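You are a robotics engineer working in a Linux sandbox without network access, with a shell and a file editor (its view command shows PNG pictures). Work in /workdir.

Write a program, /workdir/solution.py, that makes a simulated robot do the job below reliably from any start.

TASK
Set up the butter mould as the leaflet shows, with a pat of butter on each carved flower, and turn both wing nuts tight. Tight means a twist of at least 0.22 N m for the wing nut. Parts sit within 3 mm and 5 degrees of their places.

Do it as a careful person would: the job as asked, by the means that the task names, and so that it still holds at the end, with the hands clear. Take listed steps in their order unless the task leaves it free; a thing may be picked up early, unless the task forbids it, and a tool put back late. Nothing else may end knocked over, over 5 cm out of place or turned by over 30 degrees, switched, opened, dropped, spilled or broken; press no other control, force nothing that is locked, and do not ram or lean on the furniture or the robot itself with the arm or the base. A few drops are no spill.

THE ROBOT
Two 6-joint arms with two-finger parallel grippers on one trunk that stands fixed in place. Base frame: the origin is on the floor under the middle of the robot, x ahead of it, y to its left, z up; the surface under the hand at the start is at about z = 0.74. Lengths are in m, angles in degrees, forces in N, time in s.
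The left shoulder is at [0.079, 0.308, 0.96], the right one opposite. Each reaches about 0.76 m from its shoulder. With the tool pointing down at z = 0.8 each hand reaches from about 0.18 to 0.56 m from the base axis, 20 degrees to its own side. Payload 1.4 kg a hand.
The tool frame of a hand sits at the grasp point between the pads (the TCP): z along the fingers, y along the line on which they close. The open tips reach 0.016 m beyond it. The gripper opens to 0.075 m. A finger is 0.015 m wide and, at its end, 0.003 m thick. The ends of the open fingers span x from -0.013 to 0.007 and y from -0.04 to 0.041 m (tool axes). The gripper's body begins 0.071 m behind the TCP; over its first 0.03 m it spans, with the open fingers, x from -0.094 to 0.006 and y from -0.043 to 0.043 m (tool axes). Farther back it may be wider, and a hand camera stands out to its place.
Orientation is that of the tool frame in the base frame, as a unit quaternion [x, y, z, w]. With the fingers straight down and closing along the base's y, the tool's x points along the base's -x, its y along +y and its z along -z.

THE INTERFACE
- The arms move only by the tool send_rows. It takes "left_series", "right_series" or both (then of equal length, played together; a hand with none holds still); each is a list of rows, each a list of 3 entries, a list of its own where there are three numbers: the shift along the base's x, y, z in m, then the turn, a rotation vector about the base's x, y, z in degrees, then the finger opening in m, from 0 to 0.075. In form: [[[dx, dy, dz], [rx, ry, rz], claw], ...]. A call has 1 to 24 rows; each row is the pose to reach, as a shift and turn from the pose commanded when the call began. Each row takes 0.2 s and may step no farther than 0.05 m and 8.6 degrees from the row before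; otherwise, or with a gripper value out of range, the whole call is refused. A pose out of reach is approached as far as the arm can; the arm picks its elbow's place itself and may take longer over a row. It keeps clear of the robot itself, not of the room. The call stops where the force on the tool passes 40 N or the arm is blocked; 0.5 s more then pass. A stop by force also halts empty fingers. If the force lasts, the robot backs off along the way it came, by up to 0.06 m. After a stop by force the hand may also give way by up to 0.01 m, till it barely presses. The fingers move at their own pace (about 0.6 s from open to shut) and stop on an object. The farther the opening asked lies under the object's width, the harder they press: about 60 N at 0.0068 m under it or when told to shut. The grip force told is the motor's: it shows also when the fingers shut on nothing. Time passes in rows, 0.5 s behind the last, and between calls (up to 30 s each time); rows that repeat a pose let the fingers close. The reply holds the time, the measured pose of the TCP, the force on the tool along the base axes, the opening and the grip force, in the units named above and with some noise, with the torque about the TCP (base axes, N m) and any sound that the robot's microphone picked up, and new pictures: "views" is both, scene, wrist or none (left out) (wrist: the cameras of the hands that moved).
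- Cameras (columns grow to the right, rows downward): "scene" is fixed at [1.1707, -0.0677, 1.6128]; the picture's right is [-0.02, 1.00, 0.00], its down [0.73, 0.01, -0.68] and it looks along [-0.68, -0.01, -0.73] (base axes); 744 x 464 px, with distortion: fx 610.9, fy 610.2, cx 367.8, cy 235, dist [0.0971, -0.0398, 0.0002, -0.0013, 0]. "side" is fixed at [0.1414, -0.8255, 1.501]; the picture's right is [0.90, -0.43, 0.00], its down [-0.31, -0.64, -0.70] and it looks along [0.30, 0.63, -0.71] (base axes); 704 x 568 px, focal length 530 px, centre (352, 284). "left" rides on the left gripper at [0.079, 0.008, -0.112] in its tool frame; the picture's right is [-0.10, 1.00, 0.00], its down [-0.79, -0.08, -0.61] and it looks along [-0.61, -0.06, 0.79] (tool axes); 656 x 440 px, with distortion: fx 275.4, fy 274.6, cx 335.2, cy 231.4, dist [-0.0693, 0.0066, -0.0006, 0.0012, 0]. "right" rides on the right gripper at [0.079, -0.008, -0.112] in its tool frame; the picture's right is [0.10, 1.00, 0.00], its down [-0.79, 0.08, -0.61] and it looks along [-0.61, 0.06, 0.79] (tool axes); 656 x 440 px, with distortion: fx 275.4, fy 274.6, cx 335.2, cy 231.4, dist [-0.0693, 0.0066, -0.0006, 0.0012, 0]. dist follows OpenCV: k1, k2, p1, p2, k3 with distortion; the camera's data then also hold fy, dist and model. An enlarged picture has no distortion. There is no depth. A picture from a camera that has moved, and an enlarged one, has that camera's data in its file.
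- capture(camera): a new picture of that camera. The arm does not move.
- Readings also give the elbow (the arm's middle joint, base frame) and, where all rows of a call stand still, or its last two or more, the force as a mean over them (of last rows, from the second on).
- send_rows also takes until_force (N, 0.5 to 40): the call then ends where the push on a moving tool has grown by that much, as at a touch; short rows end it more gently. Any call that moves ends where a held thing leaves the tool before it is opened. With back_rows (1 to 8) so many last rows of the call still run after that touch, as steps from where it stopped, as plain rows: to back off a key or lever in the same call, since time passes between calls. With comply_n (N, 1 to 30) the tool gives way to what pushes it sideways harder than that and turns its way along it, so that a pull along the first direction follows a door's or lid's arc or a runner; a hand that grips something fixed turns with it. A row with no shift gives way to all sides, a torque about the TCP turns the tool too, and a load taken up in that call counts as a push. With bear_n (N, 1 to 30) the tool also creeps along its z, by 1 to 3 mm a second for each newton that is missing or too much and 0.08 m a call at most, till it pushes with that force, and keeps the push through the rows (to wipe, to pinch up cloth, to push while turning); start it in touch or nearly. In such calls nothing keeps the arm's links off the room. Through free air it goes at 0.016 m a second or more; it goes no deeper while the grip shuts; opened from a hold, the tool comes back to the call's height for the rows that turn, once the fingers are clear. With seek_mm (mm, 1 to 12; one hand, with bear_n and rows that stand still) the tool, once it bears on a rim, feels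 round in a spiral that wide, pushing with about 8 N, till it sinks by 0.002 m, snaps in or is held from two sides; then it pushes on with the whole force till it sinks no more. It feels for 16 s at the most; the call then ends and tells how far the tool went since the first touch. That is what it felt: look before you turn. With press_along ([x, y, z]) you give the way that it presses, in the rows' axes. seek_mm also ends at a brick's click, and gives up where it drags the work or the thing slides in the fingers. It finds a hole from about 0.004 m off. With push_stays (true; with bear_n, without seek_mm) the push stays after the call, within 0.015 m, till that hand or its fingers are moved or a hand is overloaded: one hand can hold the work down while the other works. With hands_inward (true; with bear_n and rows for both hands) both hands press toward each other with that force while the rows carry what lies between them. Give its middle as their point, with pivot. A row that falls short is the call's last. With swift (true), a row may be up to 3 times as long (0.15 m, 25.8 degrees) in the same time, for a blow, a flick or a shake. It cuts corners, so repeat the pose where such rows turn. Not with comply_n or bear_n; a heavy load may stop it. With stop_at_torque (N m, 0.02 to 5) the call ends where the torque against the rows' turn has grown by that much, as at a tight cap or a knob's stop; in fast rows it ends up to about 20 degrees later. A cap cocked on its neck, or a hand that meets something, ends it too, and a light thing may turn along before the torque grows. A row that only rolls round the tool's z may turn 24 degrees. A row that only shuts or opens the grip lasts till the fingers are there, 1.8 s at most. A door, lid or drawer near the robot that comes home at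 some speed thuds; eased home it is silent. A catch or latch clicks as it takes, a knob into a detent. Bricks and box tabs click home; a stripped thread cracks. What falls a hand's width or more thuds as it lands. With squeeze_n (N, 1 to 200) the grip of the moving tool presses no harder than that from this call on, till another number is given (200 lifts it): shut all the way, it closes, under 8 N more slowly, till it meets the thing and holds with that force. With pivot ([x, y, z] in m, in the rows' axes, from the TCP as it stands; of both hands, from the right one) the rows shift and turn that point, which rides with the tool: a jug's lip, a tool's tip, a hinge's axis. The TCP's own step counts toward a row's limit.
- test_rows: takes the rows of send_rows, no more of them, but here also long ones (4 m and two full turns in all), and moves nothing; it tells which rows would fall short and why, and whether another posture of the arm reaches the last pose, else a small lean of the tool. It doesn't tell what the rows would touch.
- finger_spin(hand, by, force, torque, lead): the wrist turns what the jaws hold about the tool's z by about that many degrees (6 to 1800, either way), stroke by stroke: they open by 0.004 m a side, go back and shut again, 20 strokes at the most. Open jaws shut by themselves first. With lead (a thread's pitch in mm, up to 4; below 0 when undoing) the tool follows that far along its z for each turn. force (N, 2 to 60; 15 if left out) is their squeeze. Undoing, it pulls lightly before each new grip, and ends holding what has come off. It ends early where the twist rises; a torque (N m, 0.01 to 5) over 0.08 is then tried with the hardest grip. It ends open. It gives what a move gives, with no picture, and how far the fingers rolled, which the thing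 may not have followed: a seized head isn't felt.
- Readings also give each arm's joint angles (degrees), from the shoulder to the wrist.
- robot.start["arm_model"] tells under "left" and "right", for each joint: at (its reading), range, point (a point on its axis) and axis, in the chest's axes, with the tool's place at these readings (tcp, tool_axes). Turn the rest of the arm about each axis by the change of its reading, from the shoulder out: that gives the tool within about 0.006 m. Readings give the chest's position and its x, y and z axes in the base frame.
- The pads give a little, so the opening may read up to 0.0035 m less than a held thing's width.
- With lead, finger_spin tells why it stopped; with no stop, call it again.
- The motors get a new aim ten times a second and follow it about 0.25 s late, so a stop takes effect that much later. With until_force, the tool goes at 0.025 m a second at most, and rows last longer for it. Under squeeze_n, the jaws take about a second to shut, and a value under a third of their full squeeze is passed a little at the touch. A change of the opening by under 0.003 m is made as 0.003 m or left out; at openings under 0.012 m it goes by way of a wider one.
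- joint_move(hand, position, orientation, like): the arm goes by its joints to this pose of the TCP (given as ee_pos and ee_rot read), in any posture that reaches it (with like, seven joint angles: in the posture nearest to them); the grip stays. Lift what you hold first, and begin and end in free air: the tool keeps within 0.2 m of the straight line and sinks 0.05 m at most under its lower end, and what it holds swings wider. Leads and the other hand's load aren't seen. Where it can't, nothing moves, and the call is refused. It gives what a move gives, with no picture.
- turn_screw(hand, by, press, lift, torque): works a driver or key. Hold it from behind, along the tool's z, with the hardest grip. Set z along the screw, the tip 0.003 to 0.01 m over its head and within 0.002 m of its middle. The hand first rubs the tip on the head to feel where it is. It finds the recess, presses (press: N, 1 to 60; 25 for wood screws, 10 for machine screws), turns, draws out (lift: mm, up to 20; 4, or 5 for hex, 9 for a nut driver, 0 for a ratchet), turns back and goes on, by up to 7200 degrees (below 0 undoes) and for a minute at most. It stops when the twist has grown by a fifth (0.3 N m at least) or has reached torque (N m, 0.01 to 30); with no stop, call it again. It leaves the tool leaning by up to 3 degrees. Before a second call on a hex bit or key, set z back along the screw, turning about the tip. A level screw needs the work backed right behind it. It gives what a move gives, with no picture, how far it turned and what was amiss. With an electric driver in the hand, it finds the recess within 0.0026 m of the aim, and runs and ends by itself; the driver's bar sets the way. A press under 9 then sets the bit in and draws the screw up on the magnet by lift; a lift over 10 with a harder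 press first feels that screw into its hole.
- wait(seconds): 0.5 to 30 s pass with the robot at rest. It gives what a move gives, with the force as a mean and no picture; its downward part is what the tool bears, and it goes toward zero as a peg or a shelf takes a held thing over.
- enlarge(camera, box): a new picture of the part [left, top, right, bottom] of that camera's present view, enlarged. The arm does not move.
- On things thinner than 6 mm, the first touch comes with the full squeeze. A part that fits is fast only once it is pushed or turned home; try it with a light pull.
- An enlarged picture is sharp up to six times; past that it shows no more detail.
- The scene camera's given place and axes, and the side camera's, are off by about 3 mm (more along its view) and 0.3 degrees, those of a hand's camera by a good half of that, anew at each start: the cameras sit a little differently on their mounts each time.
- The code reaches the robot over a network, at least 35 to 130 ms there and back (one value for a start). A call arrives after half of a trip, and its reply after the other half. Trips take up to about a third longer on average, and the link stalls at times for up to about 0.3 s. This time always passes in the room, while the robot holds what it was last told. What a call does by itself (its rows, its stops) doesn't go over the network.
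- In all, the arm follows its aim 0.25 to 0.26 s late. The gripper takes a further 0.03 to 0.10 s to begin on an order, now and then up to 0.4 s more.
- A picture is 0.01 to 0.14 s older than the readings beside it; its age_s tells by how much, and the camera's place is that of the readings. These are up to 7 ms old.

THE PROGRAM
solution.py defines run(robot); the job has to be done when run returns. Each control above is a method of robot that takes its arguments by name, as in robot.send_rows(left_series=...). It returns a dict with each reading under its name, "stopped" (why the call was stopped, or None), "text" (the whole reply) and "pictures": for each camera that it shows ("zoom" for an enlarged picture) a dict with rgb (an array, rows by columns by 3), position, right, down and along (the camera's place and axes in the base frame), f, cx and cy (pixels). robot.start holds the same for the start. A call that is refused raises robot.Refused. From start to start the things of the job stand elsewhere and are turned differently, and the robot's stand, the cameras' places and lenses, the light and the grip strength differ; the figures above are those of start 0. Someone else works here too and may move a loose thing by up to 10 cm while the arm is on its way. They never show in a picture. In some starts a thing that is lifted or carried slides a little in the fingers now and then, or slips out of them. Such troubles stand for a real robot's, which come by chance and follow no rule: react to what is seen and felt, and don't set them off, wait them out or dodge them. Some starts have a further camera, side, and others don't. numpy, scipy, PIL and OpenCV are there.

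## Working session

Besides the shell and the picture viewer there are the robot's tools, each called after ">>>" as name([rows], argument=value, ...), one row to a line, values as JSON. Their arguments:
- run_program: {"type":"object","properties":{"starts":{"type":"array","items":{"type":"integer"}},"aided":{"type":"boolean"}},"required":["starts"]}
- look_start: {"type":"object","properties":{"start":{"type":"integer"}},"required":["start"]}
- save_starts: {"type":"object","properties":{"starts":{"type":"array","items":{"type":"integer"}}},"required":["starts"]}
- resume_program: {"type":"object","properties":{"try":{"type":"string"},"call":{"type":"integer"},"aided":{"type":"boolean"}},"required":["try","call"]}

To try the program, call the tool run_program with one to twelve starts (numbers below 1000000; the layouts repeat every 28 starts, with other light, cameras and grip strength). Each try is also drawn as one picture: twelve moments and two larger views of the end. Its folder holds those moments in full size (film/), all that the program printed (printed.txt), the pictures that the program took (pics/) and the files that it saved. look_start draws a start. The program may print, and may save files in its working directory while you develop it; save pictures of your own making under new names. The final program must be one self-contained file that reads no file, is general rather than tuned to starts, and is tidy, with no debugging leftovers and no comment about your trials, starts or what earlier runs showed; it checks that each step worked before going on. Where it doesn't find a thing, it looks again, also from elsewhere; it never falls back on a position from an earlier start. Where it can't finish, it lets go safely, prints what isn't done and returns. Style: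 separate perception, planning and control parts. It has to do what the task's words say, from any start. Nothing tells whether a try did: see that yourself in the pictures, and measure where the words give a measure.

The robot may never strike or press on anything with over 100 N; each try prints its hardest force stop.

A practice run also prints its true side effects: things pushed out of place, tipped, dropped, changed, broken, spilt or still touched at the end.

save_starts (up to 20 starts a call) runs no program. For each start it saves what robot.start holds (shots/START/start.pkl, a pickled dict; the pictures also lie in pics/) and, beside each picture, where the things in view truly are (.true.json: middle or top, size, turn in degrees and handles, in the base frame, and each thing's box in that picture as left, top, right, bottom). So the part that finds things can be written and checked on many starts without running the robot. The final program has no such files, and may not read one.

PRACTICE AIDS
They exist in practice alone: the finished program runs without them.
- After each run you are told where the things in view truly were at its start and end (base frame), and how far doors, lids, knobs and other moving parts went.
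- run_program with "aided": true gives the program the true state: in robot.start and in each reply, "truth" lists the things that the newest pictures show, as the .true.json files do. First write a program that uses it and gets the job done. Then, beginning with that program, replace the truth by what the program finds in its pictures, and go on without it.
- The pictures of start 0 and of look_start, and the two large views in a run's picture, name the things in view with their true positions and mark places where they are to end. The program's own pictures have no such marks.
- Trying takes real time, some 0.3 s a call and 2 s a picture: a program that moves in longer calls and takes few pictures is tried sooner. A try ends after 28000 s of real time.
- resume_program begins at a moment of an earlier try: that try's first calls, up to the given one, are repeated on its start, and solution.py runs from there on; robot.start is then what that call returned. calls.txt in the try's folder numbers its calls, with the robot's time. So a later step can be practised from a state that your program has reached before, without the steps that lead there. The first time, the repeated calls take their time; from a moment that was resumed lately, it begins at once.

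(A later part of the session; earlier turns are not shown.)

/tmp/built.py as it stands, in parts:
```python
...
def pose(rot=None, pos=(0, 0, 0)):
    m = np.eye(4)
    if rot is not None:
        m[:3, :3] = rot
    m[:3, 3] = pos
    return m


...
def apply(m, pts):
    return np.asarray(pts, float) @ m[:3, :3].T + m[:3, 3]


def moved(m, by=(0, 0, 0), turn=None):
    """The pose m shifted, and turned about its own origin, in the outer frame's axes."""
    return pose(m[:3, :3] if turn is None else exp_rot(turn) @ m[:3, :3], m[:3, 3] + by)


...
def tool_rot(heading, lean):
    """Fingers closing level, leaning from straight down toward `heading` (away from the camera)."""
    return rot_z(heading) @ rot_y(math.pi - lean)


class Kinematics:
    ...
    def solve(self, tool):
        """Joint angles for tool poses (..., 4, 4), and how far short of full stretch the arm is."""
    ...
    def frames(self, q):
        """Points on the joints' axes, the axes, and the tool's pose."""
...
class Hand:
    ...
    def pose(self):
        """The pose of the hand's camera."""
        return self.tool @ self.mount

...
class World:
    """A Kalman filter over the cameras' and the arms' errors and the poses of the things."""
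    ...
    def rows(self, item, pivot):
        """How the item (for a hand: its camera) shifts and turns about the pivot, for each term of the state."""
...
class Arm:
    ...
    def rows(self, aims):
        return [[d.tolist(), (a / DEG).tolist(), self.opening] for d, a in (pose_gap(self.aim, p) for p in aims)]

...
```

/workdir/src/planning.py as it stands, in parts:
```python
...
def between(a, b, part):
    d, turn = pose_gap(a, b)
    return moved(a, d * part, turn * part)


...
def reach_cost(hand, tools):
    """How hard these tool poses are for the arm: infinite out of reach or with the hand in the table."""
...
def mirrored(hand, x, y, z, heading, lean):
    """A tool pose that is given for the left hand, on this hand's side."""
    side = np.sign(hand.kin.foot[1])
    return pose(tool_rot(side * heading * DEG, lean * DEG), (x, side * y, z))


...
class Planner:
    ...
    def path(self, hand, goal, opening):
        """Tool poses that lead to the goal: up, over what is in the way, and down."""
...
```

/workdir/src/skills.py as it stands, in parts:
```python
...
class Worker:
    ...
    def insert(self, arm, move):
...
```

```bash
cd /workdir; cat src/finding.py; cat src/harness.py
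```

```text
from world import *

LYING = pose(rot_x(math.pi / 2), UP * 9 * MM)

# Ranges of warmth, hue and brightness, all as logarithms and relative to the mat.
TONES = {"mat": ((-0.2, 0.05), (-0.1, 0.1), (-0.45, 0.25)),
         "slate": ((-0.35, 0.04), (-0.15, 0.05), (-1.3, -0.35)),
         "green": ((-0.4, 0.2), (0.35, 9), (-2.5, -0.2)),
         "brown": ((0.15, 0.62), (-0.2, -0.02), (-2, -0.1)),
         "orange": ((0.5, 1.1), (-0.12, 0.01), (-1.5, 0.2)),
         "tan": ((0.42, 0.9), (0.025, 0.12), (-1.5, 0.5)),
         "cream": ((0.22, 0.65), (0.04, 0.2), (-0.7, 0.9)),
         "yellow": ((0.28, 0.95), (0.2, 0.45), (-1, 0.9)),
         "brass": ((0.3, 1.4), (0.13, 0.35), (-1.6, 0.7)),
         "glint": ((0.14, 0.6), (-0.05, 0.3), (0.2, 2)),
         "paper": ((0.13, 0.75), (-0.15, 0.12), (-1.2, 1.2))}
TONE_SOFTNESS = (0.07, 0.05, 0.2)
WORK_AREA = np.array([(0.12, -0.66), (0.95, 0.76)])


class Floor:
    """The table seen from above, in cells: where a part may be put down, and how high unknown things stand."""

    CELL, CORNER, SIZE = 2 * MM, np.array([-0.1, -0.9]), (550, 900)

    def __init__(self):
        self.usable = np.zeros(self.SIZE, bool)
        self.heights = np.full(self.SIZE, TABLE, np.float32)

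    @classmethod
    def cells(cls, pts):
        at = np.rint((np.asarray(pts)[..., :2] - cls.CORNER) / cls.CELL).astype(int)
        return np.clip(at[..., 0], 0, cls.SIZE[0] - 1), np.clip(at[..., 1], 0, cls.SIZE[1] - 1)

    @classmethod
    def paint(cls, image, pts, value):
        cv2.fillConvexPoly(image, cv2.convexHull(np.column_stack(cls.cells(pts)[::-1]).astype(np.int32)), float(value))


def disc(radius):
    return cv2.getStructuringElement(cv2.MORPH_ELLIPSE, (2 * round(radius) + 1,) * 2)


def table_grid(low, high, cell):
    return np.mgrid[low[0]:high[0]:cell, low[1]:high[1]:cell].transpose(1, 2, 0)


class Picture:
    """A view read for its colours. `covers` are the parts of the robot that may be in it."""

    def __init__(self, view, covers):
        self.view, self.covers, self.tones = view, covers, {}
        logs = np.log(view.smooth + 8) @ np.float32([[1, -0.5, 1 / 3], [0, 1, 1 / 3], [-1, -0.5, 1 / 3]])
        samples = logs[1::3, 1::3]
        self.table = view.on_level(np.mgrid[1:view.height:3, 1:view.width:3][::-1].transpose(1, 2, 0), TABLE)
        self.covered = hidden(view.pose[:3, 3], self.table, covers, 2 * MM).reshape(samples.shape[:2])
        useful = (np.abs(self.table[:, :2] - [0.5, 0]) < [0.3, 0.6]).all(1) & ~self.covered.ravel()
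        samples = samples.reshape(-1, 3)[useful if useful.sum() > 200 else slice(None)]
        rank = samples @ [1, 0, -0.2] + np.abs(samples[:, 1] - np.median(samples[:, 1]))
        self.features = logs - np.median(samples[rank <= np.percentile(rank, 25)], axis=0)
        self.features[..., 1] /= np.maximum(self.features[..., 0], 0.3)
        self.features[..., 0] += self.features[..., 2] / 4

    def likeness(self, names):
        """For each pixel, from 0 to 1, how well it matches one of these tones."""
        for name in set(names) - set(self.tones):
            low, high = np.float32(TONES[name]).T
            beyond = np.maximum(low - self.features, self.features - high) / np.float32(TONE_SOFTNESS)
            self.tones[name] = np.clip(1 - beyond.max(2), 0, 1)
        return np.max([self.tones[name] for name in names], axis=0)

    def open_pixels(self, bodies):
        """1 where neither the robot nor one of these bodies stands before the table."""
        covered = hidden(self.view.pose[:3, 3], self.table, bodies, 2 * MM).reshape(self.covered.shape) | self.covered
        return cv2.resize(1 - covered.astype(np.float32), (self.view.width, self.view.height))

    def lay_out(self, image, grid, height):
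        """The image's values over each cell of the grid at this height; 0 out of view."""
        pixel, depth, flat = self.view.project(np.dstack([grid, np.full(grid.shape[:2], TABLE + height)]))
        pixel[(depth < 0.02) | (np.abs(flat) > 1.7).any(-1)] = -9
        return cv2.remap(image, pixel.astype(np.float32), None, cv2.INTER_LINEAR)


class Sighting:
    """A pose of a thing, how well a picture agrees with it (0 to 1), and the share of its outline that is in view."""

    def __init__(self, looks, where, quality, share):
        self.looks, self.pose, self.quality, self.share = looks, where, quality, share
        self.centre = apply(where, UP * looks.shape.size[2] / 2)
        self.weight = (quality - 0.35) * share


class Looks:
    """How a thing that rests in a certain way is recognised: by its tones at some heights (mm) and by its edges."""

    def __init__(self, shape, layers, turns, rest=np.eye(4), period=math.pi, cell=3):
        self.shape, self.cell, self.yaws = shape, cell * MM, np.arange(turns) * period / turns
        self.layers = [(height * MM, tones.split()) for height, tones in layers]
        self.tones = sorted({tone for _, tones in self.layers for tone in tones})
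        self.rest = shift(*-apply(rest, UP * shape.size[2] / 2)[:2], 0) @ rest

    def place(self, xy, yaw):
        return pose(rot_z(yaw), (*xy, TABLE)) @ self.rest

    @functools.cache
    def stencils(self, yaw):
        """The thing's cross-sections at the layers' heights, and a ring round them, as weights about its middle."""
        where = self.place((0, 0), yaw)
        half = (np.ceil(np.abs(apply(where, self.shape.corners)[:, :2]).max(0) / self.cell) + 5) * self.cell
        grid, cuts = table_grid(-half, half + self.cell / 2, self.cell), []
        for height, _ in self.layers:
            pts = apply(inv(where), np.dstack([grid, np.full(grid.shape[:2], TABLE + height)]))
            cuts.append(np.float32(np.any([(pts @ planes[:, :3].T + planes[:, 3] < self.cell / 4).all(2)
                                           for planes, _ in self.shape.solids], axis=0)))
        ring = cv2.dilate(np.max(cuts, axis=0), disc(4)) - cv2.dilate(np.max(cuts, axis=0), disc(1))
        return [cut / cut.sum() / len(cuts) for cut in cuts] + [-ring / ring.sum()]

    def find(self, picture, known, area=WORK_AREA, count=3):
        """Sightings at the places where the thing's tones fill its shape and stop round it."""
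        grid, free = table_grid(*area, self.cell), picture.open_pixels(known)
        laid = [picture.lay_out((picture.likeness(tones) - 0.5) * free, grid, height) for height, tones in self.layers]
        laid.append(np.min(laid, axis=0))
        scores = [sum(cv2.filter2D(layer, -1, stencil, borderType=0) for layer, stencil in zip(laid, self.stencils(yaw)))
                  for yaw in self.yaws]
        best, turn, found = np.max(scores, axis=0), np.argmax(scores, axis=0), []
        while len(found) < count and best.max() > 0.42:
            at = np.unravel_index(np.argmax(best), best.shape)
            found.append(self.refine(picture, self.place(grid[at], self.yaws[turn[at]]), known))
            best[np.linalg.norm(grid - grid[at], axis=2) < 0.02 + self.shape.size[:2].min() / 3] = 0
        return sorted(found, key=lambda s: -s.weight)

    def refine(self, picture, where, known):
        """The sighting near this pose whose edges fit best."""
        view, body = picture.view, Body(self.shape, where)
        mover, size = Mover(body, apply(where, UP * self.shape.size[2] / 2)), norm(self.shape.size[:2]) / MM
        cov = spread((2.5 + size / 50, 2.5 + size / 50, 0.3), (0.2, 0.2, min(700 / size, 8)))
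        if len(visible_edges(view, body, known, picture.covers, 3.0)["pixel"]) < 10:
            return Sighting(self, where, 0.0, 0.0)
        search([view], [body], mover, cov, known, picture.covers, tries=400)
        fit([view], [body], [mover], cov * 3, known, picture.covers, blurs=(1.6, 1.0), spacing=3.0)
        return self.judge(picture, body, known)

    def judge(self, picture, body, known):
        """Whether there are edges on its outline, its tones within and the mat without."""
        view, eye = picture.view, picture.view.pose[:3, 3]
        e, whole = visible_edges(view, body, known, picture.covers, 3.0), edge_points(view, body, 3.0)
        pixel, normal = e["pixel"][e["rim"]], e["normal"][e["rim"]]
        if len(pixel) < 6:
            return Sighting(self, body.pose, 0.0, 0.0)
        alone = whole["rim"] & ~hidden(eye, apply(body.pose, whole["local"] + whole["lift"]), [body])
        outside = pixel + normal * 3.5
        bare = ~hidden(eye, view.on_level(outside, TABLE), [body, *known, *picture.covers])
        inner = view.colours(pixel - normal * 2.5, picture.likeness(self.tones)).mean()
        outer = (view.colours(outside, picture.likeness(["mat", "slate"]))[bare].sum() + 2) / (bare.sum() + 2)
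        on_edges = support(view, body, known, picture.covers)[0]
        return Sighting(self, body.pose, on_edges * min(inner / 0.9, 1) * (0.3 + 0.7 * outer), len(pixel) / alone.sum())


WANTED = [(Looks(SHAPES["base"], [(3, "brown"), (22, "brown")], 24, cell=4), 1),
          (Looks(FULL_RACK, [(4, "green tan"), (25, "tan"), (48, "tan")], 60, period=2 * math.pi, cell=4), 1),
          (Looks(SHAPES["leaflet"], [(1, "paper"), (70, "paper"), (150, "paper")], 48, period=2 * math.pi, cell=8), 1),
          (Looks(SHAPES["press bar"], [(2, "brown"), (12, "brown")], 45, cell=4), 1),
          (Looks(SHAPES["butter pat"], [(10, "yellow"), (34, "yellow")], 12, shift(0, 0, 8 * MM)), 2),
          (Looks(SHAPES["pressing block"], [(1, "orange"), (9, "orange")], 12), 2),
          (Looks(SHAPES["carved plate"], [(1, "cream tan"), (11, "cream tan")], 12), 2),
          (Looks(SHAPES["wing nut"], [(7.5, "brass glint"), (10.5, "brass glint")], 18, LYING, 2 * math.pi, 2.5), 2)]
UPSET = [Looks(SHAPES["butter pat"], [(2, "yellow"), (26, "yellow")], 12),
         Looks(SHAPES["wing nut"], [(4, "brass glint"), (11, "brass glint")], 12, cell=2.5),
         *(Looks(SHAPES["wing nut"], [(6, "brass glint"), (12, "brass glint")], 18, LYING @ pose(rot_z(roll * DEG)), 2 * math.pi, 2.5)
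           for roll in (-20, 20))]


class Finder:
    """Fills the world with the things that the pictures show."""

    def __init__(self, world):
        self.world, self.pictures, self.sightings, self.found = world, [], [], {}

    def read(self, view):
        beam = Body(BEAM, shift(0.025, 0, 0.85))
        return Picture(view, [beam] + [b for hand in self.world.hands.values() for b in hand.bodies()])

    def missing(self):
        return [looks for looks, count in WANTED if len(self.world.of_kind(looks.shape.name)) < count]

    def is_new(self, sighting):
        """Whether the place of the sighting is not taken by a known thing."""
        def inside(point, body):
            return (np.abs(apply(inv(body.pose), point) - UP * body.shape.size[2] / 2) < body.shape.size / 2 + 8 * MM).all()

        body = Body(sighting.looks.shape, sighting.pose)
        return not any(inside(sighting.centre, t) or inside(t.centre, body) for t in self.world.known)

    def adopt(self, sighting, shift_mm):
        thing = Thing(sighting.looks.shape, sighting.pose)
        loose = thing.kind in ("base", "butter pat")
        self.found[thing] = sighting.looks
        return self.world.add(thing, spread((shift_mm, shift_mm, 1.5 if loose else 0.2), (0.3, 0.6 if loose else 0.3, 5)))

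    def recognise(self, view, camera):
        """Finds known things in a view whose camera may be well off, and corrects the camera by them."""
        view.pose = camera.pose
        picture, pairs, found = self.read(view), [], []
        for looks in {looks for t, looks in self.found.items() if view.inside(view.project(t.centre)[0], -20)}:
            for s in looks.find(picture, []):
                twin = min(self.world.of_kind(looks.shape.name), key=lambda t: norm(t.centre - s.centre))
                if s.quality > 0.55 and s.share > 0.8:
                    pairs.append((norm(twin.centre - s.centre) - 0.1 * s.quality, twin, view.project(s.centre)[0]))
        for _, twin, pixel in sorted(pairs, key=lambda row: row[0]):
            if twin not in found and self.world.sight(view, camera, twin, pixel):
                found.append(twin)
        return found

    def take_in(self, view, camera):
        """Fits what is known to the view and adds what it shows beyond doubt."""
        known = self.recognise(view, camera)
        self.world.observe(view, camera, known if len(known) < 3 else None)
        picture = self.read(view)
        for looks in self.missing():
            for sighting in looks.find(picture, self.world.things):
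                if sighting.quality > 0.72 and sighting.share > 0.8 and looks in self.missing() and self.is_new(sighting):
                    self.world.observe(view, camera, [self.adopt(sighting, 25)], rough=False)
                elif sighting.quality > 0.35:
                    self.sightings.append(sighting)
        self.pictures.append(picture)

    def evidence(self, looks, where, known):
        """The weight of all pictures for a thing at this pose, and the pose that fits them together."""
        sightings = [looks.refine(picture, where, known) for picture in self.pictures]
        agreeing = [p for p, s in zip(self.pictures, sightings) if s.weight > 0.05]
        body = Body(looks.shape, max(sightings, key=lambda s: s.weight).pose)
        fit([p.view for p in agreeing], [body], [Mover(body, body.pose[:3, 3])], spread((5, 5, 0.3), (0.2, 0.2, 5)), known)
        return sum(max(s.weight, s.weight / 3) for s in sightings), body.pose

    def settle(self):
        """Drops the things that the pictures taken together do not bear out, and adds those that they do."""
        for thing, looks in list(self.found.items()):
            if self.evidence(looks, thing.pose, [t for t in self.world.things if t is not thing])[0] < 0.3:
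                self.world.things.remove(thing)
                del self.found[thing]
        for looks in self.missing():
            weighed = []
            for s in sorted((s for s in self.sightings if s.looks is looks and self.is_new(s)), key=lambda s: -s.weight)[:8]:
                weighed.append((*self.evidence(looks, s.pose, self.world.things), s))
            for weight, where, s in sorted(weighed, key=lambda row: -row[0]):
                if weight > 0.3 and looks in self.missing() and self.is_new(s):
                    self.adopt(Sighting(looks, where, s.quality, s.share), 4)

    def spot(self, view, thing, reach):
        """The best sighting of a lost thing within this reach of where it was, or None."""
        area = np.clip(thing.centre[:2] + np.outer([-1, 1], [1, 1]) * (reach + norm(thing.shape.size[:2]) / 2), *WORK_AREA)
        picture = self.read(view)
        sightings = [s for looks in [looks for looks, _ in WANTED] + UPSET if looks.shape.name == thing.kind
                     for s in looks.find(picture, self.world.known, area) if s.share > 0.5 and self.is_new(s)]
        return max(sightings, key=lambda s: s.quality, default=None)

    def add_holders(self):
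        """Tells the boards from their stand, and puts the slate under the butter."""
        world = self.world
        for full in world.of_kind(FULL_RACK.name):
            world.things.remove(full)
            for kind, place in [("board stand", np.eye(4))] + RACK_SLOTS:
                thing = world.add(Thing(SHAPES[kind], full.pose @ place), np.zeros((6, 6)))
                world.put(thing, thing.pose, spread((1.5, 0.5, 0.2), (0.5, 0.2, 0.5), thing.pose[:3, :3]), full)
        a, b = (t.pose[:3, 3] for t in world.of_kind("butter pat"))
        if norm(a - b) < 0.1:
            where = pose(rot_z(math.atan2(*(a - b)[1::-1])), (*(a + b)[:2] / 2, TABLE))
            world.add(Thing(SHAPES["slate"], where), spread((3, 3, 0.2), (0.2, 0.2, 2)))

    def floor(self):
        """Maps the bare mat, and carves out of the rest how high it may stand."""
        floor, things = Floor(), self.world.things
        grid = table_grid(Floor.CORNER, Floor.CORNER + (np.array(Floor.SIZE) - 0.5) * Floor.CELL, Floor.CELL)
        mats = [cv2.erode(p.likeness(["mat"]) * p.open_pixels([]), None) for p in self.pictures]
        bare = np.max([p.lay_out(mat, grid, 0) for p, mat in zip(self.pictures, mats)], axis=0) > 0.6
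        other = sum(p.lay_out((1 - p.likeness(["mat", "slate"])) * p.open_pixels(things), grid, 0) for p in self.pictures)
        known = np.zeros(Floor.SIZE, np.uint8)
        for t in things:
            Floor.paint(known, apply(t.pose, t.shape.corners), 1)
        known = cv2.dilate(known, disc(5))
        count, labels = cv2.connectedComponents(cv2.morphologyEx(np.uint8(bare), cv2.MORPH_OPEN, disc(3)))
        mat = np.uint8(np.isin(labels, labels[(cv2.dilate(known, disc(3)) > 0) & (labels > 0)]))
        table = np.zeros(Floor.SIZE, np.uint8)
        Floor.paint(table, grid[mat > 0], 1)
        standing = cv2.morphologyEx(np.uint8(~bare & (other > 1.5)) & table & (1 - known), cv2.MORPH_OPEN, disc(4)) > 0
        floor.usable = (cv2.morphologyEx(mat | known, cv2.MORPH_CLOSE, disc(8)) & table > 0) & ~standing
        for height in np.arange(0.01, 0.3, 0.015):
            floor.heights[standing] = TABLE + height
            cells = grid[standing]
            cells = np.resize(cells, (len(cells) // 500 + 1, 500, 2))
            clear = np.max([p.lay_out(mat, cells, height) for p, mat in zip(self.pictures, mats)], axis=0) > 0.6
            standing[standing] = ~clear.ravel()[:standing.sum()]
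        Floor.paint(floor.heights, apply(shift(0.025, 0, 0), BEAM.corners), 0.91)
        return floor
import os
os.environ.setdefault("OPENBLAS_NUM_THREADS","1")
import pickle, time, os, json, sys
from job import *
import world as W
np.set_printoptions(precision=1,suppress=True,linewidth=170)
SH={{'base':'mould base','slate':'butter slate'}.get(k,k):v for k,v in SHAPES.items()}
def truth_pose(t):
    n=t['name']; c=np.array(t['centre'],float); R=rot_z(t['yaw']*DEG)
    if n=='wing nut' and t['tilt']>45:
        R=R@rot_x(math.pi/2); return pose(R,c-R[:,2]*.0115)
    c[2]=t['foot_top_z'][0]; return pose(R,c)
class Link:
    def __init__(s,robot,n=0): s.robot=robot; s.n=n; s.start=robot.start; s.clock=0; s.Refused=robot.Refused; s.truth={}
    def __getattr__(s,k):
        if k.startswith('__') or k=='robot': raise AttributeError(k)
        f=getattr(s.robot,k)
        def call(**kw):
            s.n+=1; r=f(**kw); s.clock=r.get('clock') or s.clock
            if r.get('truth'): s.truth=r['truth']
            if REC: os.makedirs('rec',exist_ok=True); pickle.dump((k,kw,r),open('rec/%03d.pkl'%s.n,'wb'))
            if r['stopped']: print('  [%d] STOP'%s.n,r['stopped'])
            for line in r['text'].split('\n'):
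                if not line.startswith(('clock','left_','right_','chest','taken','left joints','right joints','truth')) and k!='enlarge': print('  [%d] >'%s.n,line[:300])
            return r
        return call
    def __getstate__(s): return {k:v for k,v in s.__dict__.items() if k not in('robot','Refused','start')}
def draw(view,bodies,hands=(),scale=2,crop=None,scene=None,spacing=3):
    im=cv2.resize(view.rgb,None,fx=scale,fy=scale,interpolation=cv2.INTER_CUBIC)
    for b in bodies:
        e=visible_edges(view,b,scene or bodies,hands,spacing)
        for p,r in zip(e['pixel'],e['rim']):
            cv2.circle(im,tuple(np.round(((p+.5)*scale-.5)*16).astype(int).tolist()),9,(255,0,255) if r else (0,255,0),-1,cv2.LINE_AA,4)
    if crop: im=im[int(crop[1]*scale):int(crop[3]*scale),int(crop[0]*scale):int(crop[2]*scale)]
    return im
def zoom_box(view,pts,pad=8):
    px=view.project(pts)[0]; lo=np.maximum(px.min(0)-pad,0); hi=np.minimum(px.max(0)+pad,[view.width,view.height])
    return [int(lo[0]),int(lo[1]),int(hi[0]),int(hi[1])] if (hi-lo).min()>8 else None
def add_truth(w,things,cov=spread((1,1,.2),(.2,.2,1))):
    for t in things:
        if t['name'] in SH and t['name']!='leaflet': w.add(Thing(SH[t['name']],truth_pose(t)),cov)
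    if not w.of_kind('board stand'):
        c=sorted(w.of_kind('cross board'),key=lambda t:t.pose[1,3])[-1]
        w.add(Thing(SH['board stand'],c.pose@pose(rot_z(-math.pi/2),[0,0,-.008])),cov)
    if not w.of_kind('slate'):
        a,b=w.of_kind('butter pat'); w.add(Thing(SH['butter slate'],pose(a.pose[:3,:3]@rot_z(math.pi/2),(a.pose[:3,3]+b.pose[:3,3])/2-UP*.008)),spread((3,3,.2),(.2,.2,2)))
    fl=Floor(); u=np.zeros(Floor.SIZE,np.uint8)
    lo=min(apply(t.pose,t.shape.corners)[:,0].min() for t in w.things); hi=max(apply(t.pose,t.shape.corners)[:,1].max() for t in w.things)
    Floor.paint(u,[(x,y) for x in(lo-.02,.7) for y in(-.55,hi)],1); fl.usable=u>0; Floor.paint(fl.heights, apply(shift(0.025, 0, 0), BEAM.corners), 0.91)
    return fl

def f1(v,k=1): return '['+' '.join('%.1f'%x for x in np.asarray(v)/k)+']'
def lean_of(T): return math.degrees(math.asin(np.clip(-T[2,0],-1,1)))
class DevWorker(Worker):
    def note(s,what,*a):
        n='[%d %.0fs]'%(s.link.n,s.link.clock)
        if what=='look':
            arm,things=a; bad=[t for t in s.world.things if t.seen[1]>10 and t.seen[0]<.6]
            if bad or VERB or any(t.seen[0]<.8 for t in things): print(n,'look',arm.name[0],' '.join('%s %.2f/%d'%(t.kind[:5],*t.seen) for t in things),'| bad:',[t.kind[:5] for t in s.world.things if t.seen[1]>10 and t.seen[0]<.6])
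            im=draw(arm.view,[t for t in s.world.things if t.seen[1]],[b for h in s.world.hands.values() for b in h.bodies()],scene=s.world.things)
            os.makedirs('ov',exist_ok=True); cv2.imwrite('ov/%03d.jpg'%s.link.n,im[...,::-1],[1,85])
        elif what=='glance':
            view,things=a
            if VERB or any(t.seen[0]<.8 for t in things): print(n,'glance',' '.join('%s %.2f/%d'%(t.kind[:5],*t.seen) for t in things),'| bad:',[t.kind[:5] for t in s.world.things if t.seen[1]>10 and t.seen[0]<.6])
            im=draw(view,[t for t in s.world.things if t.seen[1]],[b for h in s.world.hands.values() for b in h.bodies()],scene=s.world.things,spacing=5)
            os.makedirs('ov',exist_ok=True); cv2.imwrite('ov/%03d.jpg'%s.link.n,im[...,::-1],[1,85])
        elif what=='spot':
            arm,t,x=a; print(n,'spot',t.kind,'was',f1(t.pose[:3,3],MM),x and ('q %.2f share %.2f'%(x.quality,x.share),f1(x.pose[:3,3],MM),round(yaw_of(x.pose)/DEG),round(math.acos(x.pose[2,2])/DEG)),[(u['centre'],u['yaw'],u['tilt']) for u in s.link.truth if u['name'] in SH and SH[u['name']].name==t.kind])
            os.makedirs('ov',exist_ok=True); cv2.imwrite('ov/%03d.jpg'%s.link.n,draw(arm.view,[Body(t.shape,x.pose)] if x else [])[...,::-1],[1,85])
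        elif what=='grasp': d,r=pose_gap(a[1],a[0].hand.tool); print(n,'grasp miss',f1(d,MM),f1(r,DEG))
        elif what in('align','down','placed'):
            m=inv(a[1])@a[0].pose; print(n,what,f1(m[:3,3],MM),f1(log_rot(m[:3,:3]),DEG),*(('entry %.0f cmd %.0f F'%(a[2]/MM,a[3]/MM),f1(a[4]),'off',f1(a[5]/[MM,MM,DEG]),s.brief(a[0])) if what=='down' else ()))
            if what=='placed': s.show_truth(a[0])
        elif what=='move': m=a[0]; print(n,'=== move',m.thing.kind,m.hand.name,'cost %.1f lean %.0f w %.0f'%(m.cost,lean_of(m.place@m.tool),m.width/MM),f1(m.thing.pose[:3,3],MM),'->',f1(m.place[:3,3],MM),bool(m.goal),'rough'*int(m.rough))
        elif what=='stroke':
            t=min((t for t in s.link.truth if t['name']=='wing nut'),key=lambda t:norm(t['centre']-a[0].centre),default=None)
            print(n,'stroke h%.1f w%.1f'%(a[2],a[3]),a[4],a[5],'yaw %.0f %.2f'%(yaw_of(a[0].pose)/DEG,a[0].seen[0]),t and (t['yaw'],round(t['foot_top_z'][0]/MM-740)))
        elif what=='base': print(n,'base',f1(a[0][:3,3],MM),'%.1f'%(yaw_of(a[0])/DEG),'site',f1(a[1][:3,3],MM),'%.1f'%(yaw_of(a[1])/DEG),a[2])
        else: print(n,what,*[round(x,2) if isinstance(x,float) else x for x in a])
    def brief(s,thing):
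        tr=[t for t in s.link.truth if t['name'] in SH and SH[t['name']].name==thing.kind]
        if not tr: return ''
        t=min(tr,key=lambda t:norm(np.array(t['centre'])-thing.centre)); return 'T z%.0f t%s'%(t['foot_top_z'][0]/MM-740,t['tilt'])
    def show_truth(s,thing):
        tr=[t for t in s.link.truth if t['name'] in SH and SH[t['name']].name==thing.kind]
        if tr:
            t=min(tr,key=lambda t:norm(np.array(t['centre'])-thing.centre)); print('    truth',t['centre'],t['yaw'],t['tilt'],t['foot_top_z'],'est',f1(thing.centre,MM),'%.1f'%(yaw_of(thing.pose)/DEG))
def save(job):
    for a in job.worker.arms.values(): a.view=None
    if job.worker.base: job.worker.finder.pictures=[]; job.worker.finder.sightings=[]; job.worker.finder.found={}
    os.makedirs('ck',exist_ok=True); pickle.dump(job,open('ck/%03d.pkl'%job.worker.link.n,'wb')); print('CK',job.worker.link.n,'%.0fs real'%(time.time()-T0))
def load(path,robot=None):
    job=pickle.load(open(path,'rb')); l=job.worker.link
    if robot: l.robot=robot; l.start=robot.start; l.Refused=robot.Refused
    for t in job.world.things: t.shape=SHAPES[t.kind]
    return job
T0=time.time()
VERB=False
REC=True

class DevJob(Job):
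    def advance(s):
        try: return super().advance()
        except Trouble as e: print('[%d] TROUBLE'%s.worker.link.n,e); raise
        finally: save(s)
def drive(job):
    """Runs the job with the log in log.txt, and prints a short summary."""
    import contextlib, traceback
    with open('log.txt','w',buffering=1) as f, contextlib.redirect_stdout(f):
        try: job.work()
        except Stuck as e: print('STUCK',e)
        except Exception: print('CRASH',traceback.format_exc())
        job.finish()
    L=open('log.txt').read().split('\n')
    print('calls',job.worker.link.n,'troubles',sum('TROUBLE' in l for l in L),[l for l in L if l.startswith(('STUCK','CRASH'))],L[-2][:150])
def dev_run(robot):
    link=Link(robot); w=World(robot.start); pickle.dump(robot.start,open('start.pkl','wb'))
    drive(DevJob(DevWorker(link,w,Planner(w))))
```

```bash
cd /workdir; cat src/vision.py; cat dev_solution.py; cat t_plan.py; ls runs | tail -8; cat runs/039_start0/printed.txt | tail -20
```

```text
from shapes import *


class View:
    """A picture with its camera. `pose` takes camera axes (right, down, along) to the base frame."""

    def __init__(self, picture):
        self.rgb = np.asarray(picture["rgb"])
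        self.height, self.width = self.rgb.shape[:2]
        axes = np.column_stack([picture["right"], picture["down"], picture["along"]])
        self.pose = pose(Rotation.from_matrix(axes).as_matrix(), picture["position"])
        self.focal = np.array([picture["f"], picture.get("fy") or picture["f"]])
        self.centre = np.array([picture["cx"], picture["cy"]]) - 0.5
        dist = picture.get("dist")
        self.dist = np.zeros(5) if dist is None else np.array(dist, float)
        self.smooth = cv2.GaussianBlur(self.rgb.astype(np.float32), (0, 0), 0.7)

    def project(self, pts):
        """Pixels, depths and normalised image points of base-frame points."""
        p = (np.asarray(pts) - self.pose[:3, 3]) @ self.pose[:3, :3]
        depth = p[..., 2]
        flat = np.clip(p[..., :2] / np.maximum(depth, 0.01)[..., None], -2, 2)
        x, y = flat[..., 0], flat[..., 1]
        k1, k2, p1, p2, k3 = self.dist
        r2 = x * x + y * y
        gain = 1 + np.minimum(r2, 3) * (k1 + np.minimum(r2, 3) * (k2 + np.minimum(r2, 3) * k3))
        bent = np.stack([x * gain + 2 * p1 * x * y + p2 * (r2 + 2 * x * x),
                         y * gain + 2 * p2 * x * y + p1 * (r2 + 2 * y * y)], -1)
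        return bent * self.focal + self.centre, depth, flat

    def rays(self, pixels):
        matrix = np.array([[self.focal[0], 0, self.centre[0]], [0, self.focal[1], self.centre[1]], [0, 0, 1]])
        flat = cv2.undistortPoints(np.asarray(pixels, float).reshape(-1, 1, 2), matrix, self.dist)[:, 0]
        return np.column_stack([flat, np.ones(len(flat))]) @ self.pose[:3, :3].T

    def on_level(self, pixels, z):
        rays, eye = self.rays(pixels), self.pose[:3, 3]
        return eye + rays * ((z - eye[2]) / np.minimum(rays[:, 2], -1e-3))[:, None]

    def inside(self, pixels, margin=0):
        return ((pixels >= margin) & (pixels <= np.array([self.width, self.height]) - 1 - margin)).all(-1)

    def colours(self, pixels, image=None):
        grid = np.asarray(pixels, np.float32)
        flat = grid.reshape(-1, 2)
        count = len(flat)
        flat = np.resize(flat, (-(-max(count, 1) // 512), 512, 2)) if count else np.zeros((1, 512, 2), np.float32)
        image = self.smooth if image is None else image
        values = cv2.remap(image, flat, None, cv2.INTER_LINEAR, borderMode=cv2.BORDER_REPLICATE)
        return values.reshape(-1, *image.shape[2:])[:count].reshape(*grid.shape[:-1], *image.shape[2:])


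class Body:
    def __init__(self, shape, where):
        self.shape, self.pose = shape, where


def hand_bodies(tool, opening):
    return [Body(PALM, tool)] + [Body(f, tool @ shift(0, way * opening / 2, 0)) for f, way in zip(FINGERS, (-1, 1))]


def hidden(eye, pts, bodies, grow=0.0):
    """Which of the points have one of the bodies between them and the eye."""
    out = np.zeros(len(pts), bool)
    ways = unit(pts - eye)
    for body in bodies:
        corners = apply(body.pose, body.shape.corners)
        middle = (corners.min(0) + corners.max(0)) / 2 - eye
        radius = np.linalg.norm(corners - eye - middle, axis=1).max() + grow
        near = np.flatnonzero(~out & (middle @ middle - (ways @ middle) ** 2 < radius ** 2))
        if not len(near):
            continue
        back = inv(body.pose)
        start = apply(back, eye)
        span = apply(back, pts[near]) - start
        for planes, _ in body.shape.solids:
            gap = planes[:, :3] @ start + planes[:, 3] - grow
            rate = span @ planes[:, :3].T
            rate[np.abs(rate) < 1e-9] = 1e-9
            t = -gap / rate
            enter = np.where(rate < 0, t, 0).max(1)
            leave = np.where(rate > 0, t, 1).min(1)
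            out[near[np.maximum(enter, 0) < np.minimum(leave, 1)]] = True
    return out


def edge_points(view, body, spacing):
    """Points along the edges that face the camera, in the body's frame: point, tangent, outward way, weight, rim."""
    eye = apply(inv(body.pose), view.pose[:3, 3])
    lines = body.shape.lines
    for x, radius, low, high, weight in body.shape.rods:
        to_eye = eye[:2] - [x, 0]
        if norm(to_eye) > radius * 1.2:
            for way in (-1, 1):
                a = math.atan2(to_eye[1], to_eye[0]) + way * math.acos(radius / norm(to_eye))
                px, py = x + radius * math.cos(a), radius * math.sin(a)
                faces = [f(a + b) for b in (-0.3, 0.3) for f in (math.cos, math.sin, lambda _: 0)]
                lines = np.vstack([lines, [px, py, low, px, py, high, *faces, 0, weight]])
    a, b = lines[:, 0:3], lines[:, 3:6]
    far = np.maximum(np.linalg.norm((a + b) / 2 - eye, axis=1), 0.05)
    seen = np.linalg.norm(np.cross(b - a, unit((a + b) / 2 - eye)), axis=1) * view.focal[0] / far / spacing
    total = np.cumsum(seen + 1e-9)
    marks = np.arange(0.5, total[-1])
    which = np.searchsorted(total, marks)
    part = (total[which] - marks) / (seen[which] + 1e-9)
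    lines = lines[which]
    pts = lines[:, 0:3] + (lines[:, 3:6] - lines[:, 0:3]) * part[:, None]
    tangent, face1, face2 = unit(lines[:, 3:6] - lines[:, 0:3]), lines[:, 6:9], lines[:, 9:12]
    sight = unit(eye - pts)
    facing = np.sort(np.column_stack([(face1 * sight).sum(1), (face2 * sight).sum(1)]), axis=1)
    rim = facing[:, 0] < 0
    outward = unit(face1 + face2)
    across = unit(np.cross(tangent, sight))
    across *= np.sign((across * outward).sum(1) + 1e-9)[:, None]
    inset = (face1 + face2) / (1 + (face1 * face2).sum(1))[:, None]
    pts = pts + lines[:, 12:13] * (np.where(rim[:, None], across, outward) - inset)
    keep = (facing[:, 1] > 0.03) & (rim | (facing[:, 0] > 0.12))
    lift = inset * (lines[:, 12:13] + 0.3 * MM)
    return dict(local=pts[keep], tangent=tangent[keep], across=across[keep], lift=lift[keep], weight=lines[keep, 13],
                rim=rim[keep], line=which[keep], part=part[keep])


def visible_edges(view, body, scene, hands=(), spacing=5.0):
    """The body's edge points that this view shows, with their pixels and the pixel normals."""
    e = edge_points(view, body, spacing)
    pts = apply(body.pose, e["local"])
    pixel, depth, _ = view.project(pts)
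    keep = view.inside(pixel, 3) & (depth > 0.03)
    eye = view.pose[:3, 3]
    lifted = apply(body.pose, e["local"] + e["lift"])
    keep[keep] = ~hidden(eye, lifted[keep], [body] + [b for b in scene if b is not body])
    keep[keep] = ~hidden(eye, lifted[keep], hands, 1.5 * MM)
    e = {k: v[keep] for k, v in e.items()}
    pts, pixel = pts[keep], pixel[keep]
    along = unit(view.project(pts + e["tangent"] @ body.pose[:3, :3].T * 0.2 * MM)[0] - pixel)
    normal = along[:, ::-1] * [1, -1]
    outward = view.project(pts + e["across"] @ body.pose[:3, :3].T * 0.2 * MM)[0] - pixel
    e.update(pixel=pixel, normal=normal * np.sign((normal * outward).sum(1) + 1e-12)[:, None])
    return e


CHANNELS = np.array([[0.33, 0.34, 0.33], [1.0, 0.0, -1.0], [0.5, -1.0, 0.5]], np.float32).T


def find_edges(view, e, reach):
    """Colour steps across each edge point: their offsets along the normal (px) and their strengths."""
    steps = np.arange(-reach - 2, reach + 3, dtype=float)
    normal = e["normal"]
    grid = e["pixel"][:, None] + normal[:, None] * steps[:, None]
    side = normal[:, None, ::-1] * [1.3, -1.3]
    profile = (view.colours(grid) + view.colours(grid + side) + view.colours(grid - side)) @ CHANNELS / 3
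    change = profile[:, 2:] - profile[:, :-2]
    size = np.linalg.norm(change, axis=2)
    before, here, after = size[:, :-2], size[:, 1:-1], size[:, 2:]
    peak = (here > before) & (here >= after)
    offset = steps[2:-2] + 0.5 * (before - after) / np.minimum(before - 2 * here + after, -1e-6) * peak
    strength = here / (profile[:, 2:-2, 0] + 30)
    strength = np.clip((strength - 0.025) / (strength + 0.12), 0, 1) * peak
    return offset, strength


def pull_rows(view, pts, normal, pivot):
    """How each point's pixel moves along its normal for a shift and a turn about the pivot."""
    _, depth, flat = view.project(pts)
    g = normal * view.focal / depth[:, None]
    g = np.column_stack([g, -(g * flat).sum(1)]) @ view.pose[:3, :3].T
    return np.hstack([g, np.cross(pts - pivot, g)])


def match(offset, strength, shifted, blur):
    """Soft choice among the steps near where the model now lies: residual (px) and trust."""
    gap = offset - shifted[:, None]
    w = strength * np.exp(-0.5 * (gap / blur) ** 2)
    total = w.sum(1)
    return (w * gap).sum(1) / (total + 1e-9), total / (total + 0.08)


class Mover:
    """A view or a body whose pose is being adjusted, by a shift and a turn about a pivot."""

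    def __init__(self, thing, pivot):
        self.thing, self.first, self.pivot = thing, thing.pose.copy(), np.array(pivot)
        self.state = np.zeros(6)
        self.sign = -1 if isinstance(thing, View) else 1

    def set(self, state):
        self.state = state
        self.thing.pose = pose(exp_rot(state[3:]), self.pivot + state[:3]) @ shift(*-self.pivot) @ self.first


def spread(shifts_mm, turns_deg, rot=np.eye(3)):
    """A 6 x 6 covariance from standard deviations along the axes of rot."""
    axes = np.kron(np.eye(2), rot)
    sigma = np.concatenate([np.broadcast_to(shifts_mm, 3) * MM, np.broadcast_to(turns_deg, 3) * DEG])
    return axes @ np.diag(sigma ** 2) @ axes.T


def edge_maps(view, radius):
    """For each of 8 directions, how near each pixel is to an edge of that direction (at half size)."""
    if not hasattr(view, "maps"):
        image = view.smooth @ CHANNELS
        gx, gy = (cv2.Sobel(image, cv2.CV_32F, a, 1 - a, ksize=3) / 4 for a in (1, 0))
        xx, yy, xy = (gx * gx).sum(2), (gy * gy).sum(2), (gx * gy).sum(2)
        strength = np.sqrt(xx + yy) / (image[..., 0] + 30)
        strength = np.clip((strength - 0.04) / (strength + 0.15), 0, 1)
        angle = np.arctan2(2 * xy, xx - yy)
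        pool = np.ones((2, 2), np.uint8)
        view.maps = {0: [cv2.dilate(strength * np.clip(2 * np.cos(angle - k * np.float32(np.pi / 4)) - 1, 0, 1),
                                    pool, anchor=(0, 0))[::2, ::2] for k in range(8)]}
    if radius not in view.maps:
        disc = cv2.getStructuringElement(cv2.MORPH_ELLIPSE, (2 * (radius // 3) + 1,) * 2)
        planes = [cv2.GaussianBlur(cv2.dilate(m, disc), (0, 0), radius / 4) for m in view.maps[0]]
        view.maps[radius] = np.stack([m - 0.6 * cv2.blur(m, (4 * radius + 9,) * 2) for m in planes])
    return view.maps[radius]


def search(views, bodies, mover, cov, scene=(), hands=(), tries=1500):
    """Coarse pose by sampling the prior and narrowing down on the samples that lay edges on edges."""
    sets = []
    for view in views:
        found = [(b, visible_edges(view, b, scene, hands, 5.0)) for b in bodies]
        pts = np.vstack([apply(b.pose, e["local"]) for b, e in found])
        pick = np.linspace(0, len(pts) - 1, min(len(pts), 260)).astype(int)
        pixel, normal, weight = (np.concatenate([e[k] for _, e in found])[pick] for k in ("pixel", "normal", "weight"))
        rows = [pull_rows(view, pts[pick], np.tile(a, (len(pick), 1)), mover.pivot) * mover.sign for a in np.eye(2)]
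        bins = np.round(np.arctan2(normal[:, 1], normal[:, 0]) * 8 / np.pi).astype(int) % 8
        sets.append((view, pixel, rows, bins, weight))
    count = sum(s[4].sum() for s in sets)
    if count < 6:
        return
    rng = np.random.default_rng(0)
    root = np.linalg.cholesky(cov + np.eye(6) * 1e-12)
    reach = max(np.sqrt(np.median(((r @ root) ** 2).sum(1))) for s in sets for r in s[2] if len(r))
    draws, width = rng.normal(size=(tries, 6)) * 1.2, 0.45
    draws[0] = 0
    while True:
        radius = next((r for r in (2, 4, 8) if r >= reach * width * 0.9), 14)
        steps, score = draws @ root.T, -0.004 * (draws ** 2).sum(1)
        for view, pixel, rows, bins, weight in sets:
            maps = edge_maps(view, radius)
            u, v = (np.clip((pixel[:, k] + steps @ rows[k].T + 0.5) / 2, 0, maps.shape[2 - k] - 1).astype(int)
                    for k in (0, 1))
            score += maps[bins, v, u] @ weight / count
        best = draws[np.argsort(-score)[:30]]
        if reach * width < 1.0:
            break
        draws = np.vstack([best, np.repeat(best, 20, 0) + rng.normal(size=(600, 6)) * width])
        width *= 0.62
    mover.set(mover.state + root @ best[0])


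def fit(views, bodies, movers, cov, scene=(), hands=(), blurs=(3.0, 1.6, 1.0), spacing=5.0):
    """Adjusts the movers till the bodies' edges lie on the pictures' edges. Returns the covariance that is left."""
    slot = {id(m.thing): (m, np.arange(6 * i, 6 * i + 6)) for i, m in enumerate(movers)}
    info = prior = np.linalg.inv(cov + np.eye(len(cov)) * 1e-12)
    for blur in blurs:
        sets = []
        for view in views:
            for body in bodies:
                e = visible_edges(view, body, scene, hands, spacing)
                if len(e["pixel"]):
                    sets.append((view, body, e, *find_edges(view, e, int(3 * blur) + 1)))
        for _ in range(4):
            info, pull = prior.copy(), -prior @ np.concatenate([m.state for m in movers])
            for view, body, e, offset, strength in sets:
                pts = apply(body.pose, e["local"])
                shifted = ((view.project(pts)[0] - e["pixel"]) * e["normal"]).sum(1)
                residual, trust = match(offset, strength, shifted, blur)
                used = [slot[key] for key in (id(view), id(body)) if key in slot]
                rows = np.hstack([m.sign * pull_rows(view, pts, e["normal"], m.pivot + m.state[:3]) for m, _ in used])
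                at = np.concatenate([columns for _, columns in used])
                w = trust * e["weight"] / (blur * 1.2) ** 2
                info[np.ix_(at, at)] += rows.T @ (rows * w[:, None])
                pull[at] += rows.T @ (w * residual)
            step = np.linalg.solve(info, pull)
            for m, columns in slot.values():
                m.set(m.state + step[columns])
    return np.linalg.inv(info)


def support(view, body, scene=(), hands=()):
    """The share of the body's visible outline that lies on an edge in the picture, and how many points that is of."""
    e = visible_edges(view, body, scene, hands, 3.0)
    weight = e["weight"] * np.where(e["rim"], 1, 0.3)
    if weight.sum() < 1:
        return 0.0, 0.0
    offset, strength = find_edges(view, e, 3)
    hit = np.minimum((strength * np.exp(-0.5 * (offset / 1.0) ** 2)).max(1) / 0.3, 1)
    return float(hit @ weight / weight.sum()), float(weight.sum())
import sys; sys.path.insert(0,'/workdir/src')
from harness import *
def run(robot): dev_run(robot)
import sys; sys.path.insert(0,'/workdir/src')
from harness import *
from lay import truth
class Fake:
    def __init__(s,w,P): s.world,s.planner,s.base=w,P,w.of_kind('base')[0]
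    def note(s,*a): pass
    def call_on(s,h): pass
    def pick(s,a,m): pass
    def deliver(s,m):
        t=m.thing
        if not m.goal: print('~%s%s%s%s(%d,%.1f)'%(t.kind[:2],m.hand.name[0],'_' if lies(m.place) else '','!'*int(m.rough),lean_of(stance(t)@m.tool),reach_cost(m.hand,stance(t)@m.tool)),end=' '); t.pose=at_rest(m.place); return
        seat,local=m.goal; t.pose=s.base.pose@local; t.base=s.base; seat.thing=t; seat.done=True
        print('%s%s%d:%.1f'%(t.kind[:2],m.hand.name[0].upper(),lean_of(m.place@m.tool),m.cost),end=' ') if m.cost>.6 else print('.',end='')
    def move_base(s,site):
        t0=time.time(); cb=s.planner.carry_base(s.base,site); print('BASE',f1(site[:2,3],MM),round(yaw_of(site)/DEG),cb and (round(float(cb[2]),3),'gap %.0f'%(1000*min(s.planner.apart({h:between(*e,p) for h,e in cb[0].items()}) for p in(0,.25,.5,.75,1))),'%.0fs'%(time.time()-t0)),end=' '); s.base.pose=cb[1] if cb else site
for a in sys.argv[1:]:
    if a[0]=='w': w,fl=pickle.load(open(f'v/{a}.pkl','rb')); [setattr(t,'lost',False) for t in w.things]
    else: s=int(a); st=pickle.load(open(f'shots/{s}/start.pkl','rb')); w=World(st); fl=add_truth(w,truth(s))
    t0=time.time(); P=Planner(w); P.floor=fl
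    job=Job(Fake(w,P)); print(a,end=' ')
    try:
        for k in range(40):
            if not job.advance(): break
        else: print('LOOP',end=' ')
    except Stuck as e: print('FAIL',e,end=' ')
    print('%.0fs'%(time.time()-t0),flush=True)
038_start18
038_start6
038_start7
038_start9
039_start0
039_start11
039_start17
039_start5
calls 563 troubles 3 [] The mould is set up and both wing nuts are tight.
```

```bash
cd /workdir; grep -h "> " runs/0*/log.txt runs/0*/printed.txt 2>/dev/null | sed 's/.*> //' | sed -E 's/[-0-9.]+/N/g' | sort | uniq -c | sort -rn | head -30; grep -l "robot's body" runs/*/log.txt runs/*/printed.txt; grep -n "robot's body" runs/*/log.txt runs/*/printed.txt | cut -c1-330 | head -20
```

```text
     70 [N N N] True 
     29 [N N N] False 
     26 [N N N] N N [N, N]
     22 [N N N] N
     16 [N N N] False
     14 [N N N] True
      8 stopped in row N (left hand): the held thing left the tool; the commanded pose is now the measured one
      8 left hand out of reach, approached as far as the arm can: row N (row N: joint N at its end (N is at the shoulder); short by N m and N degrees)
      8 [N N N] None
      6 the left tool went since the first touch: [N, N, N]
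      6 stopped in row N (left hand): the torque grew by the amount asked; the commanded pose is now the measured one
      5 stopped in row N (right hand): the torque grew by the amount asked; the commanded pose is now the measured one
      4 left hand out of reach, approached as far as the arm can: row N (row N: the arm would meet the other arm; short by N m and N degrees)
      3 left hand out of reach, approached as far as the arm can: row N (row N: joint N, N at its end (N is at the shoulder); short by N m and N degrees)
      2 stopped in row N (right hand): the held thing left the tool; the commanded pose is now the measured one
      2 left hand out of reach, approached as far as the arm can: row N (row N: the arm would meet the robot's body; short by N m and N degrees)
      2 [N N N] False rough
      1 heard: thud
      1 [{'name': 'mould base', 'centre': [N, N, N], 'size': [N, N, N], 'yaw': N, 'tilt': N, 'foot_top_z': [N, N]}, {'name': 'long side', 'centre': [N, N, N], 'size': [N, N, N], 'yaw': N, 'tilt': N, 'foot_top_z': [N, N]}, {'name': 'long side', '
      1 [{'name': 'mould base', 'centre': [N, N, N], 'size': [N, N, N], 'yaw': N, 'tilt': N, 'foot_top_z': [N, N]}, {'name': 'long side', 'centre': [N, N, N], 'size': [N, N, N], 'yaw': N, 'tilt': N, 'foot_top_z': [N, N]}, {'name': 'long side'
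runs/039_start0/log.txt
runs/039_start0/log.txt:17:  [45] > left hand out of reach, approached as far as the arm can: row 18 (row 18: the arm would meet the robot's body; short by 0.007 m and 0.0 degrees)
runs/039_start0/log.txt:18:  [46] > left hand out of reach, approached as far as the arm can: row 1 (row 1: the arm would meet the robot's body; short by 0.005 m and 0.0 degrees)
```

```bash
cd /workdir; cat > solution.py <<'EOF'
import sys; sys.path.insert(0,'/workdir/src')
from harness import *
def run(robot):
    w=World(robot.start); hand=w.hands['left']; arm=Arm(robot,w,'left')
    Arm(robot,w,'right').go([mirrored(w.hands['right'],*HOME)])
    arm.go([mirrored(hand,*HOME)])
    rng=np.random.default_rng(1); out=[]
    t0=time.time()
    while len(out)<500 and time.time()-t0<900:
        T=pose(tool_rot(rng.uniform(-180,180)*DEG,rng.uniform(-30,58)*DEG),rng.uniform([.15,-.25,.745],[.42,.55,.98]))
        if reach_cost(hand,T)==np.inf: continue
        q=hand.kin.solve(T)[0]; pts=hand.kin.frames(q)[0]
        if min(apply(T,CLOUD.hull)[:,0].min(),pts[3:,0].min())>0.23: continue
        q0=hand.kin.solve(arm.aim)[0]
        up=moved(T,(0.06,0,0.05)); 
        if reach_cost(hand,up)==np.inf: up=moved(T,(0.06,0,0.0))
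        if reach_cost(hand,up)==np.inf: continue
        q1=hand.kin.solve(up)[0]
        aims=[hand.kin.frames(q0+(q1-q0)*p)[2] for p in np.linspace(0,1,9)[1:]]+[between(up,T,p) for p in np.linspace(0,1,9)[1:]]
        try: r=robot.test_rows(left_series=arm.rows(aims))
        except robot.Refused as e: r={'text':'REFUSED '+str(e)}
        if len(out)<3: print(r.keys(), r['text'][:600])
        out.append((aims,r['text']))
    pickle.dump((robot.start,out),open('probe.pkl','wb'))
    print(len(out),sum('body' in t for _,t in out),time.time()-t0)
EOF
```

```text
(no output)
```

>>> run_program(starts=[0], aided=true)

```text
start 0: the program ran to its end; ended at 73 s after 502 calls; force stops 0; side effects: none; picture: runs/040_start0/film.png
truly, at the start (base frame, m): mould base middle [0.47, -0.093, 0.8], turned -92.0 degrees; long side middle [0.372, 0.305, 0.776], turned 24.0 degrees; long side middle [0.393, 0.259, 0.776], turned 24.0 degrees; cross board middle [0.413, 0.213, 0.773], turned 24.0 degrees; cross board middle [0.434, 0.168, 0.773], turned 24.0 degrees; cross board middle [0.454, 0.122, 0.773], turned 24.0 degrees; carved plate middle [0.692, 0.129, 0.746], turned -144.0 degrees; butter pat middle [0.379, -0.377, 0.762], turned 6.0 degrees; pressing block middle [0.338, 0.031, 0.756], turned 16.0 degrees; carved plate middle [0.592, -0.404, 0.746], turned 141.0 degrees; butter pat middle [0.388, -0.462, 0.762], turned 6.0 degrees; pressing block middle [0.347, -0.088, 0.756], turned -159.0 degrees; press bar middle [0.286, -0.421, 0.747], turned -93.0 degrees; wing nut middle [0.582, 0.013, 0.749], turned -137.0 degrees; wing nut middle [0.629, -0.217, 0.749], turned 76.0 degrees; butter slate middle [0.383, -0.419, 0.744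], turned -84.0 degrees
truly, at the end (base frame, m): mould base middle [0.47, -0.093, 0.8], turned -92.0 degrees; long side middle [0.372, 0.305, 0.776], turned 24.0 degrees; long side middle [0.393, 0.259, 0.776], turned 24.0 degrees; cross board middle [0.413, 0.213, 0.773], turned 24.0 degrees; cross board middle [0.434, 0.168, 0.773], turned 24.0 degrees; cross board middle [0.454, 0.122, 0.773], turned 24.0 degrees; carved plate middle [0.692, 0.129, 0.746], turned -144.0 degrees; butter pat middle [0.379, -0.377, 0.762], turned 6.0 degrees; pressing block middle [0.338, 0.031, 0.756], turned 16.0 degrees; carved plate middle [0.592, -0.404, 0.746], turned 141.0 degrees; butter pat middle [0.388, -0.462, 0.762], turned 6.0 degrees; pressing block middle [0.347, -0.088, 0.756], turned -159.0 degrees; press bar middle [0.286, -0.421, 0.747], turned -93.0 degrees; wing nut middle [0.582, 0.013, 0.749], turned -137.0 degrees; wing nut middle [0.629, -0.217, 0.749], turned 76.0 degrees; butter slate middle [0.383, -0.419, 0.744], turned -84.0 degrees
dict_keys(['stopped', 'text', 'every row is in reach', 'truth', 'pictures']) every row is in reach
dict_keys(['stopped', 'text', 'every row is in reach', 'truth', 'pictures']) every row is in reach
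dict_keys(['stopped', 'text', 'every row is in reach', 'truth', 'pictures']) every row is in reach
500 89 102.21806788444519
```

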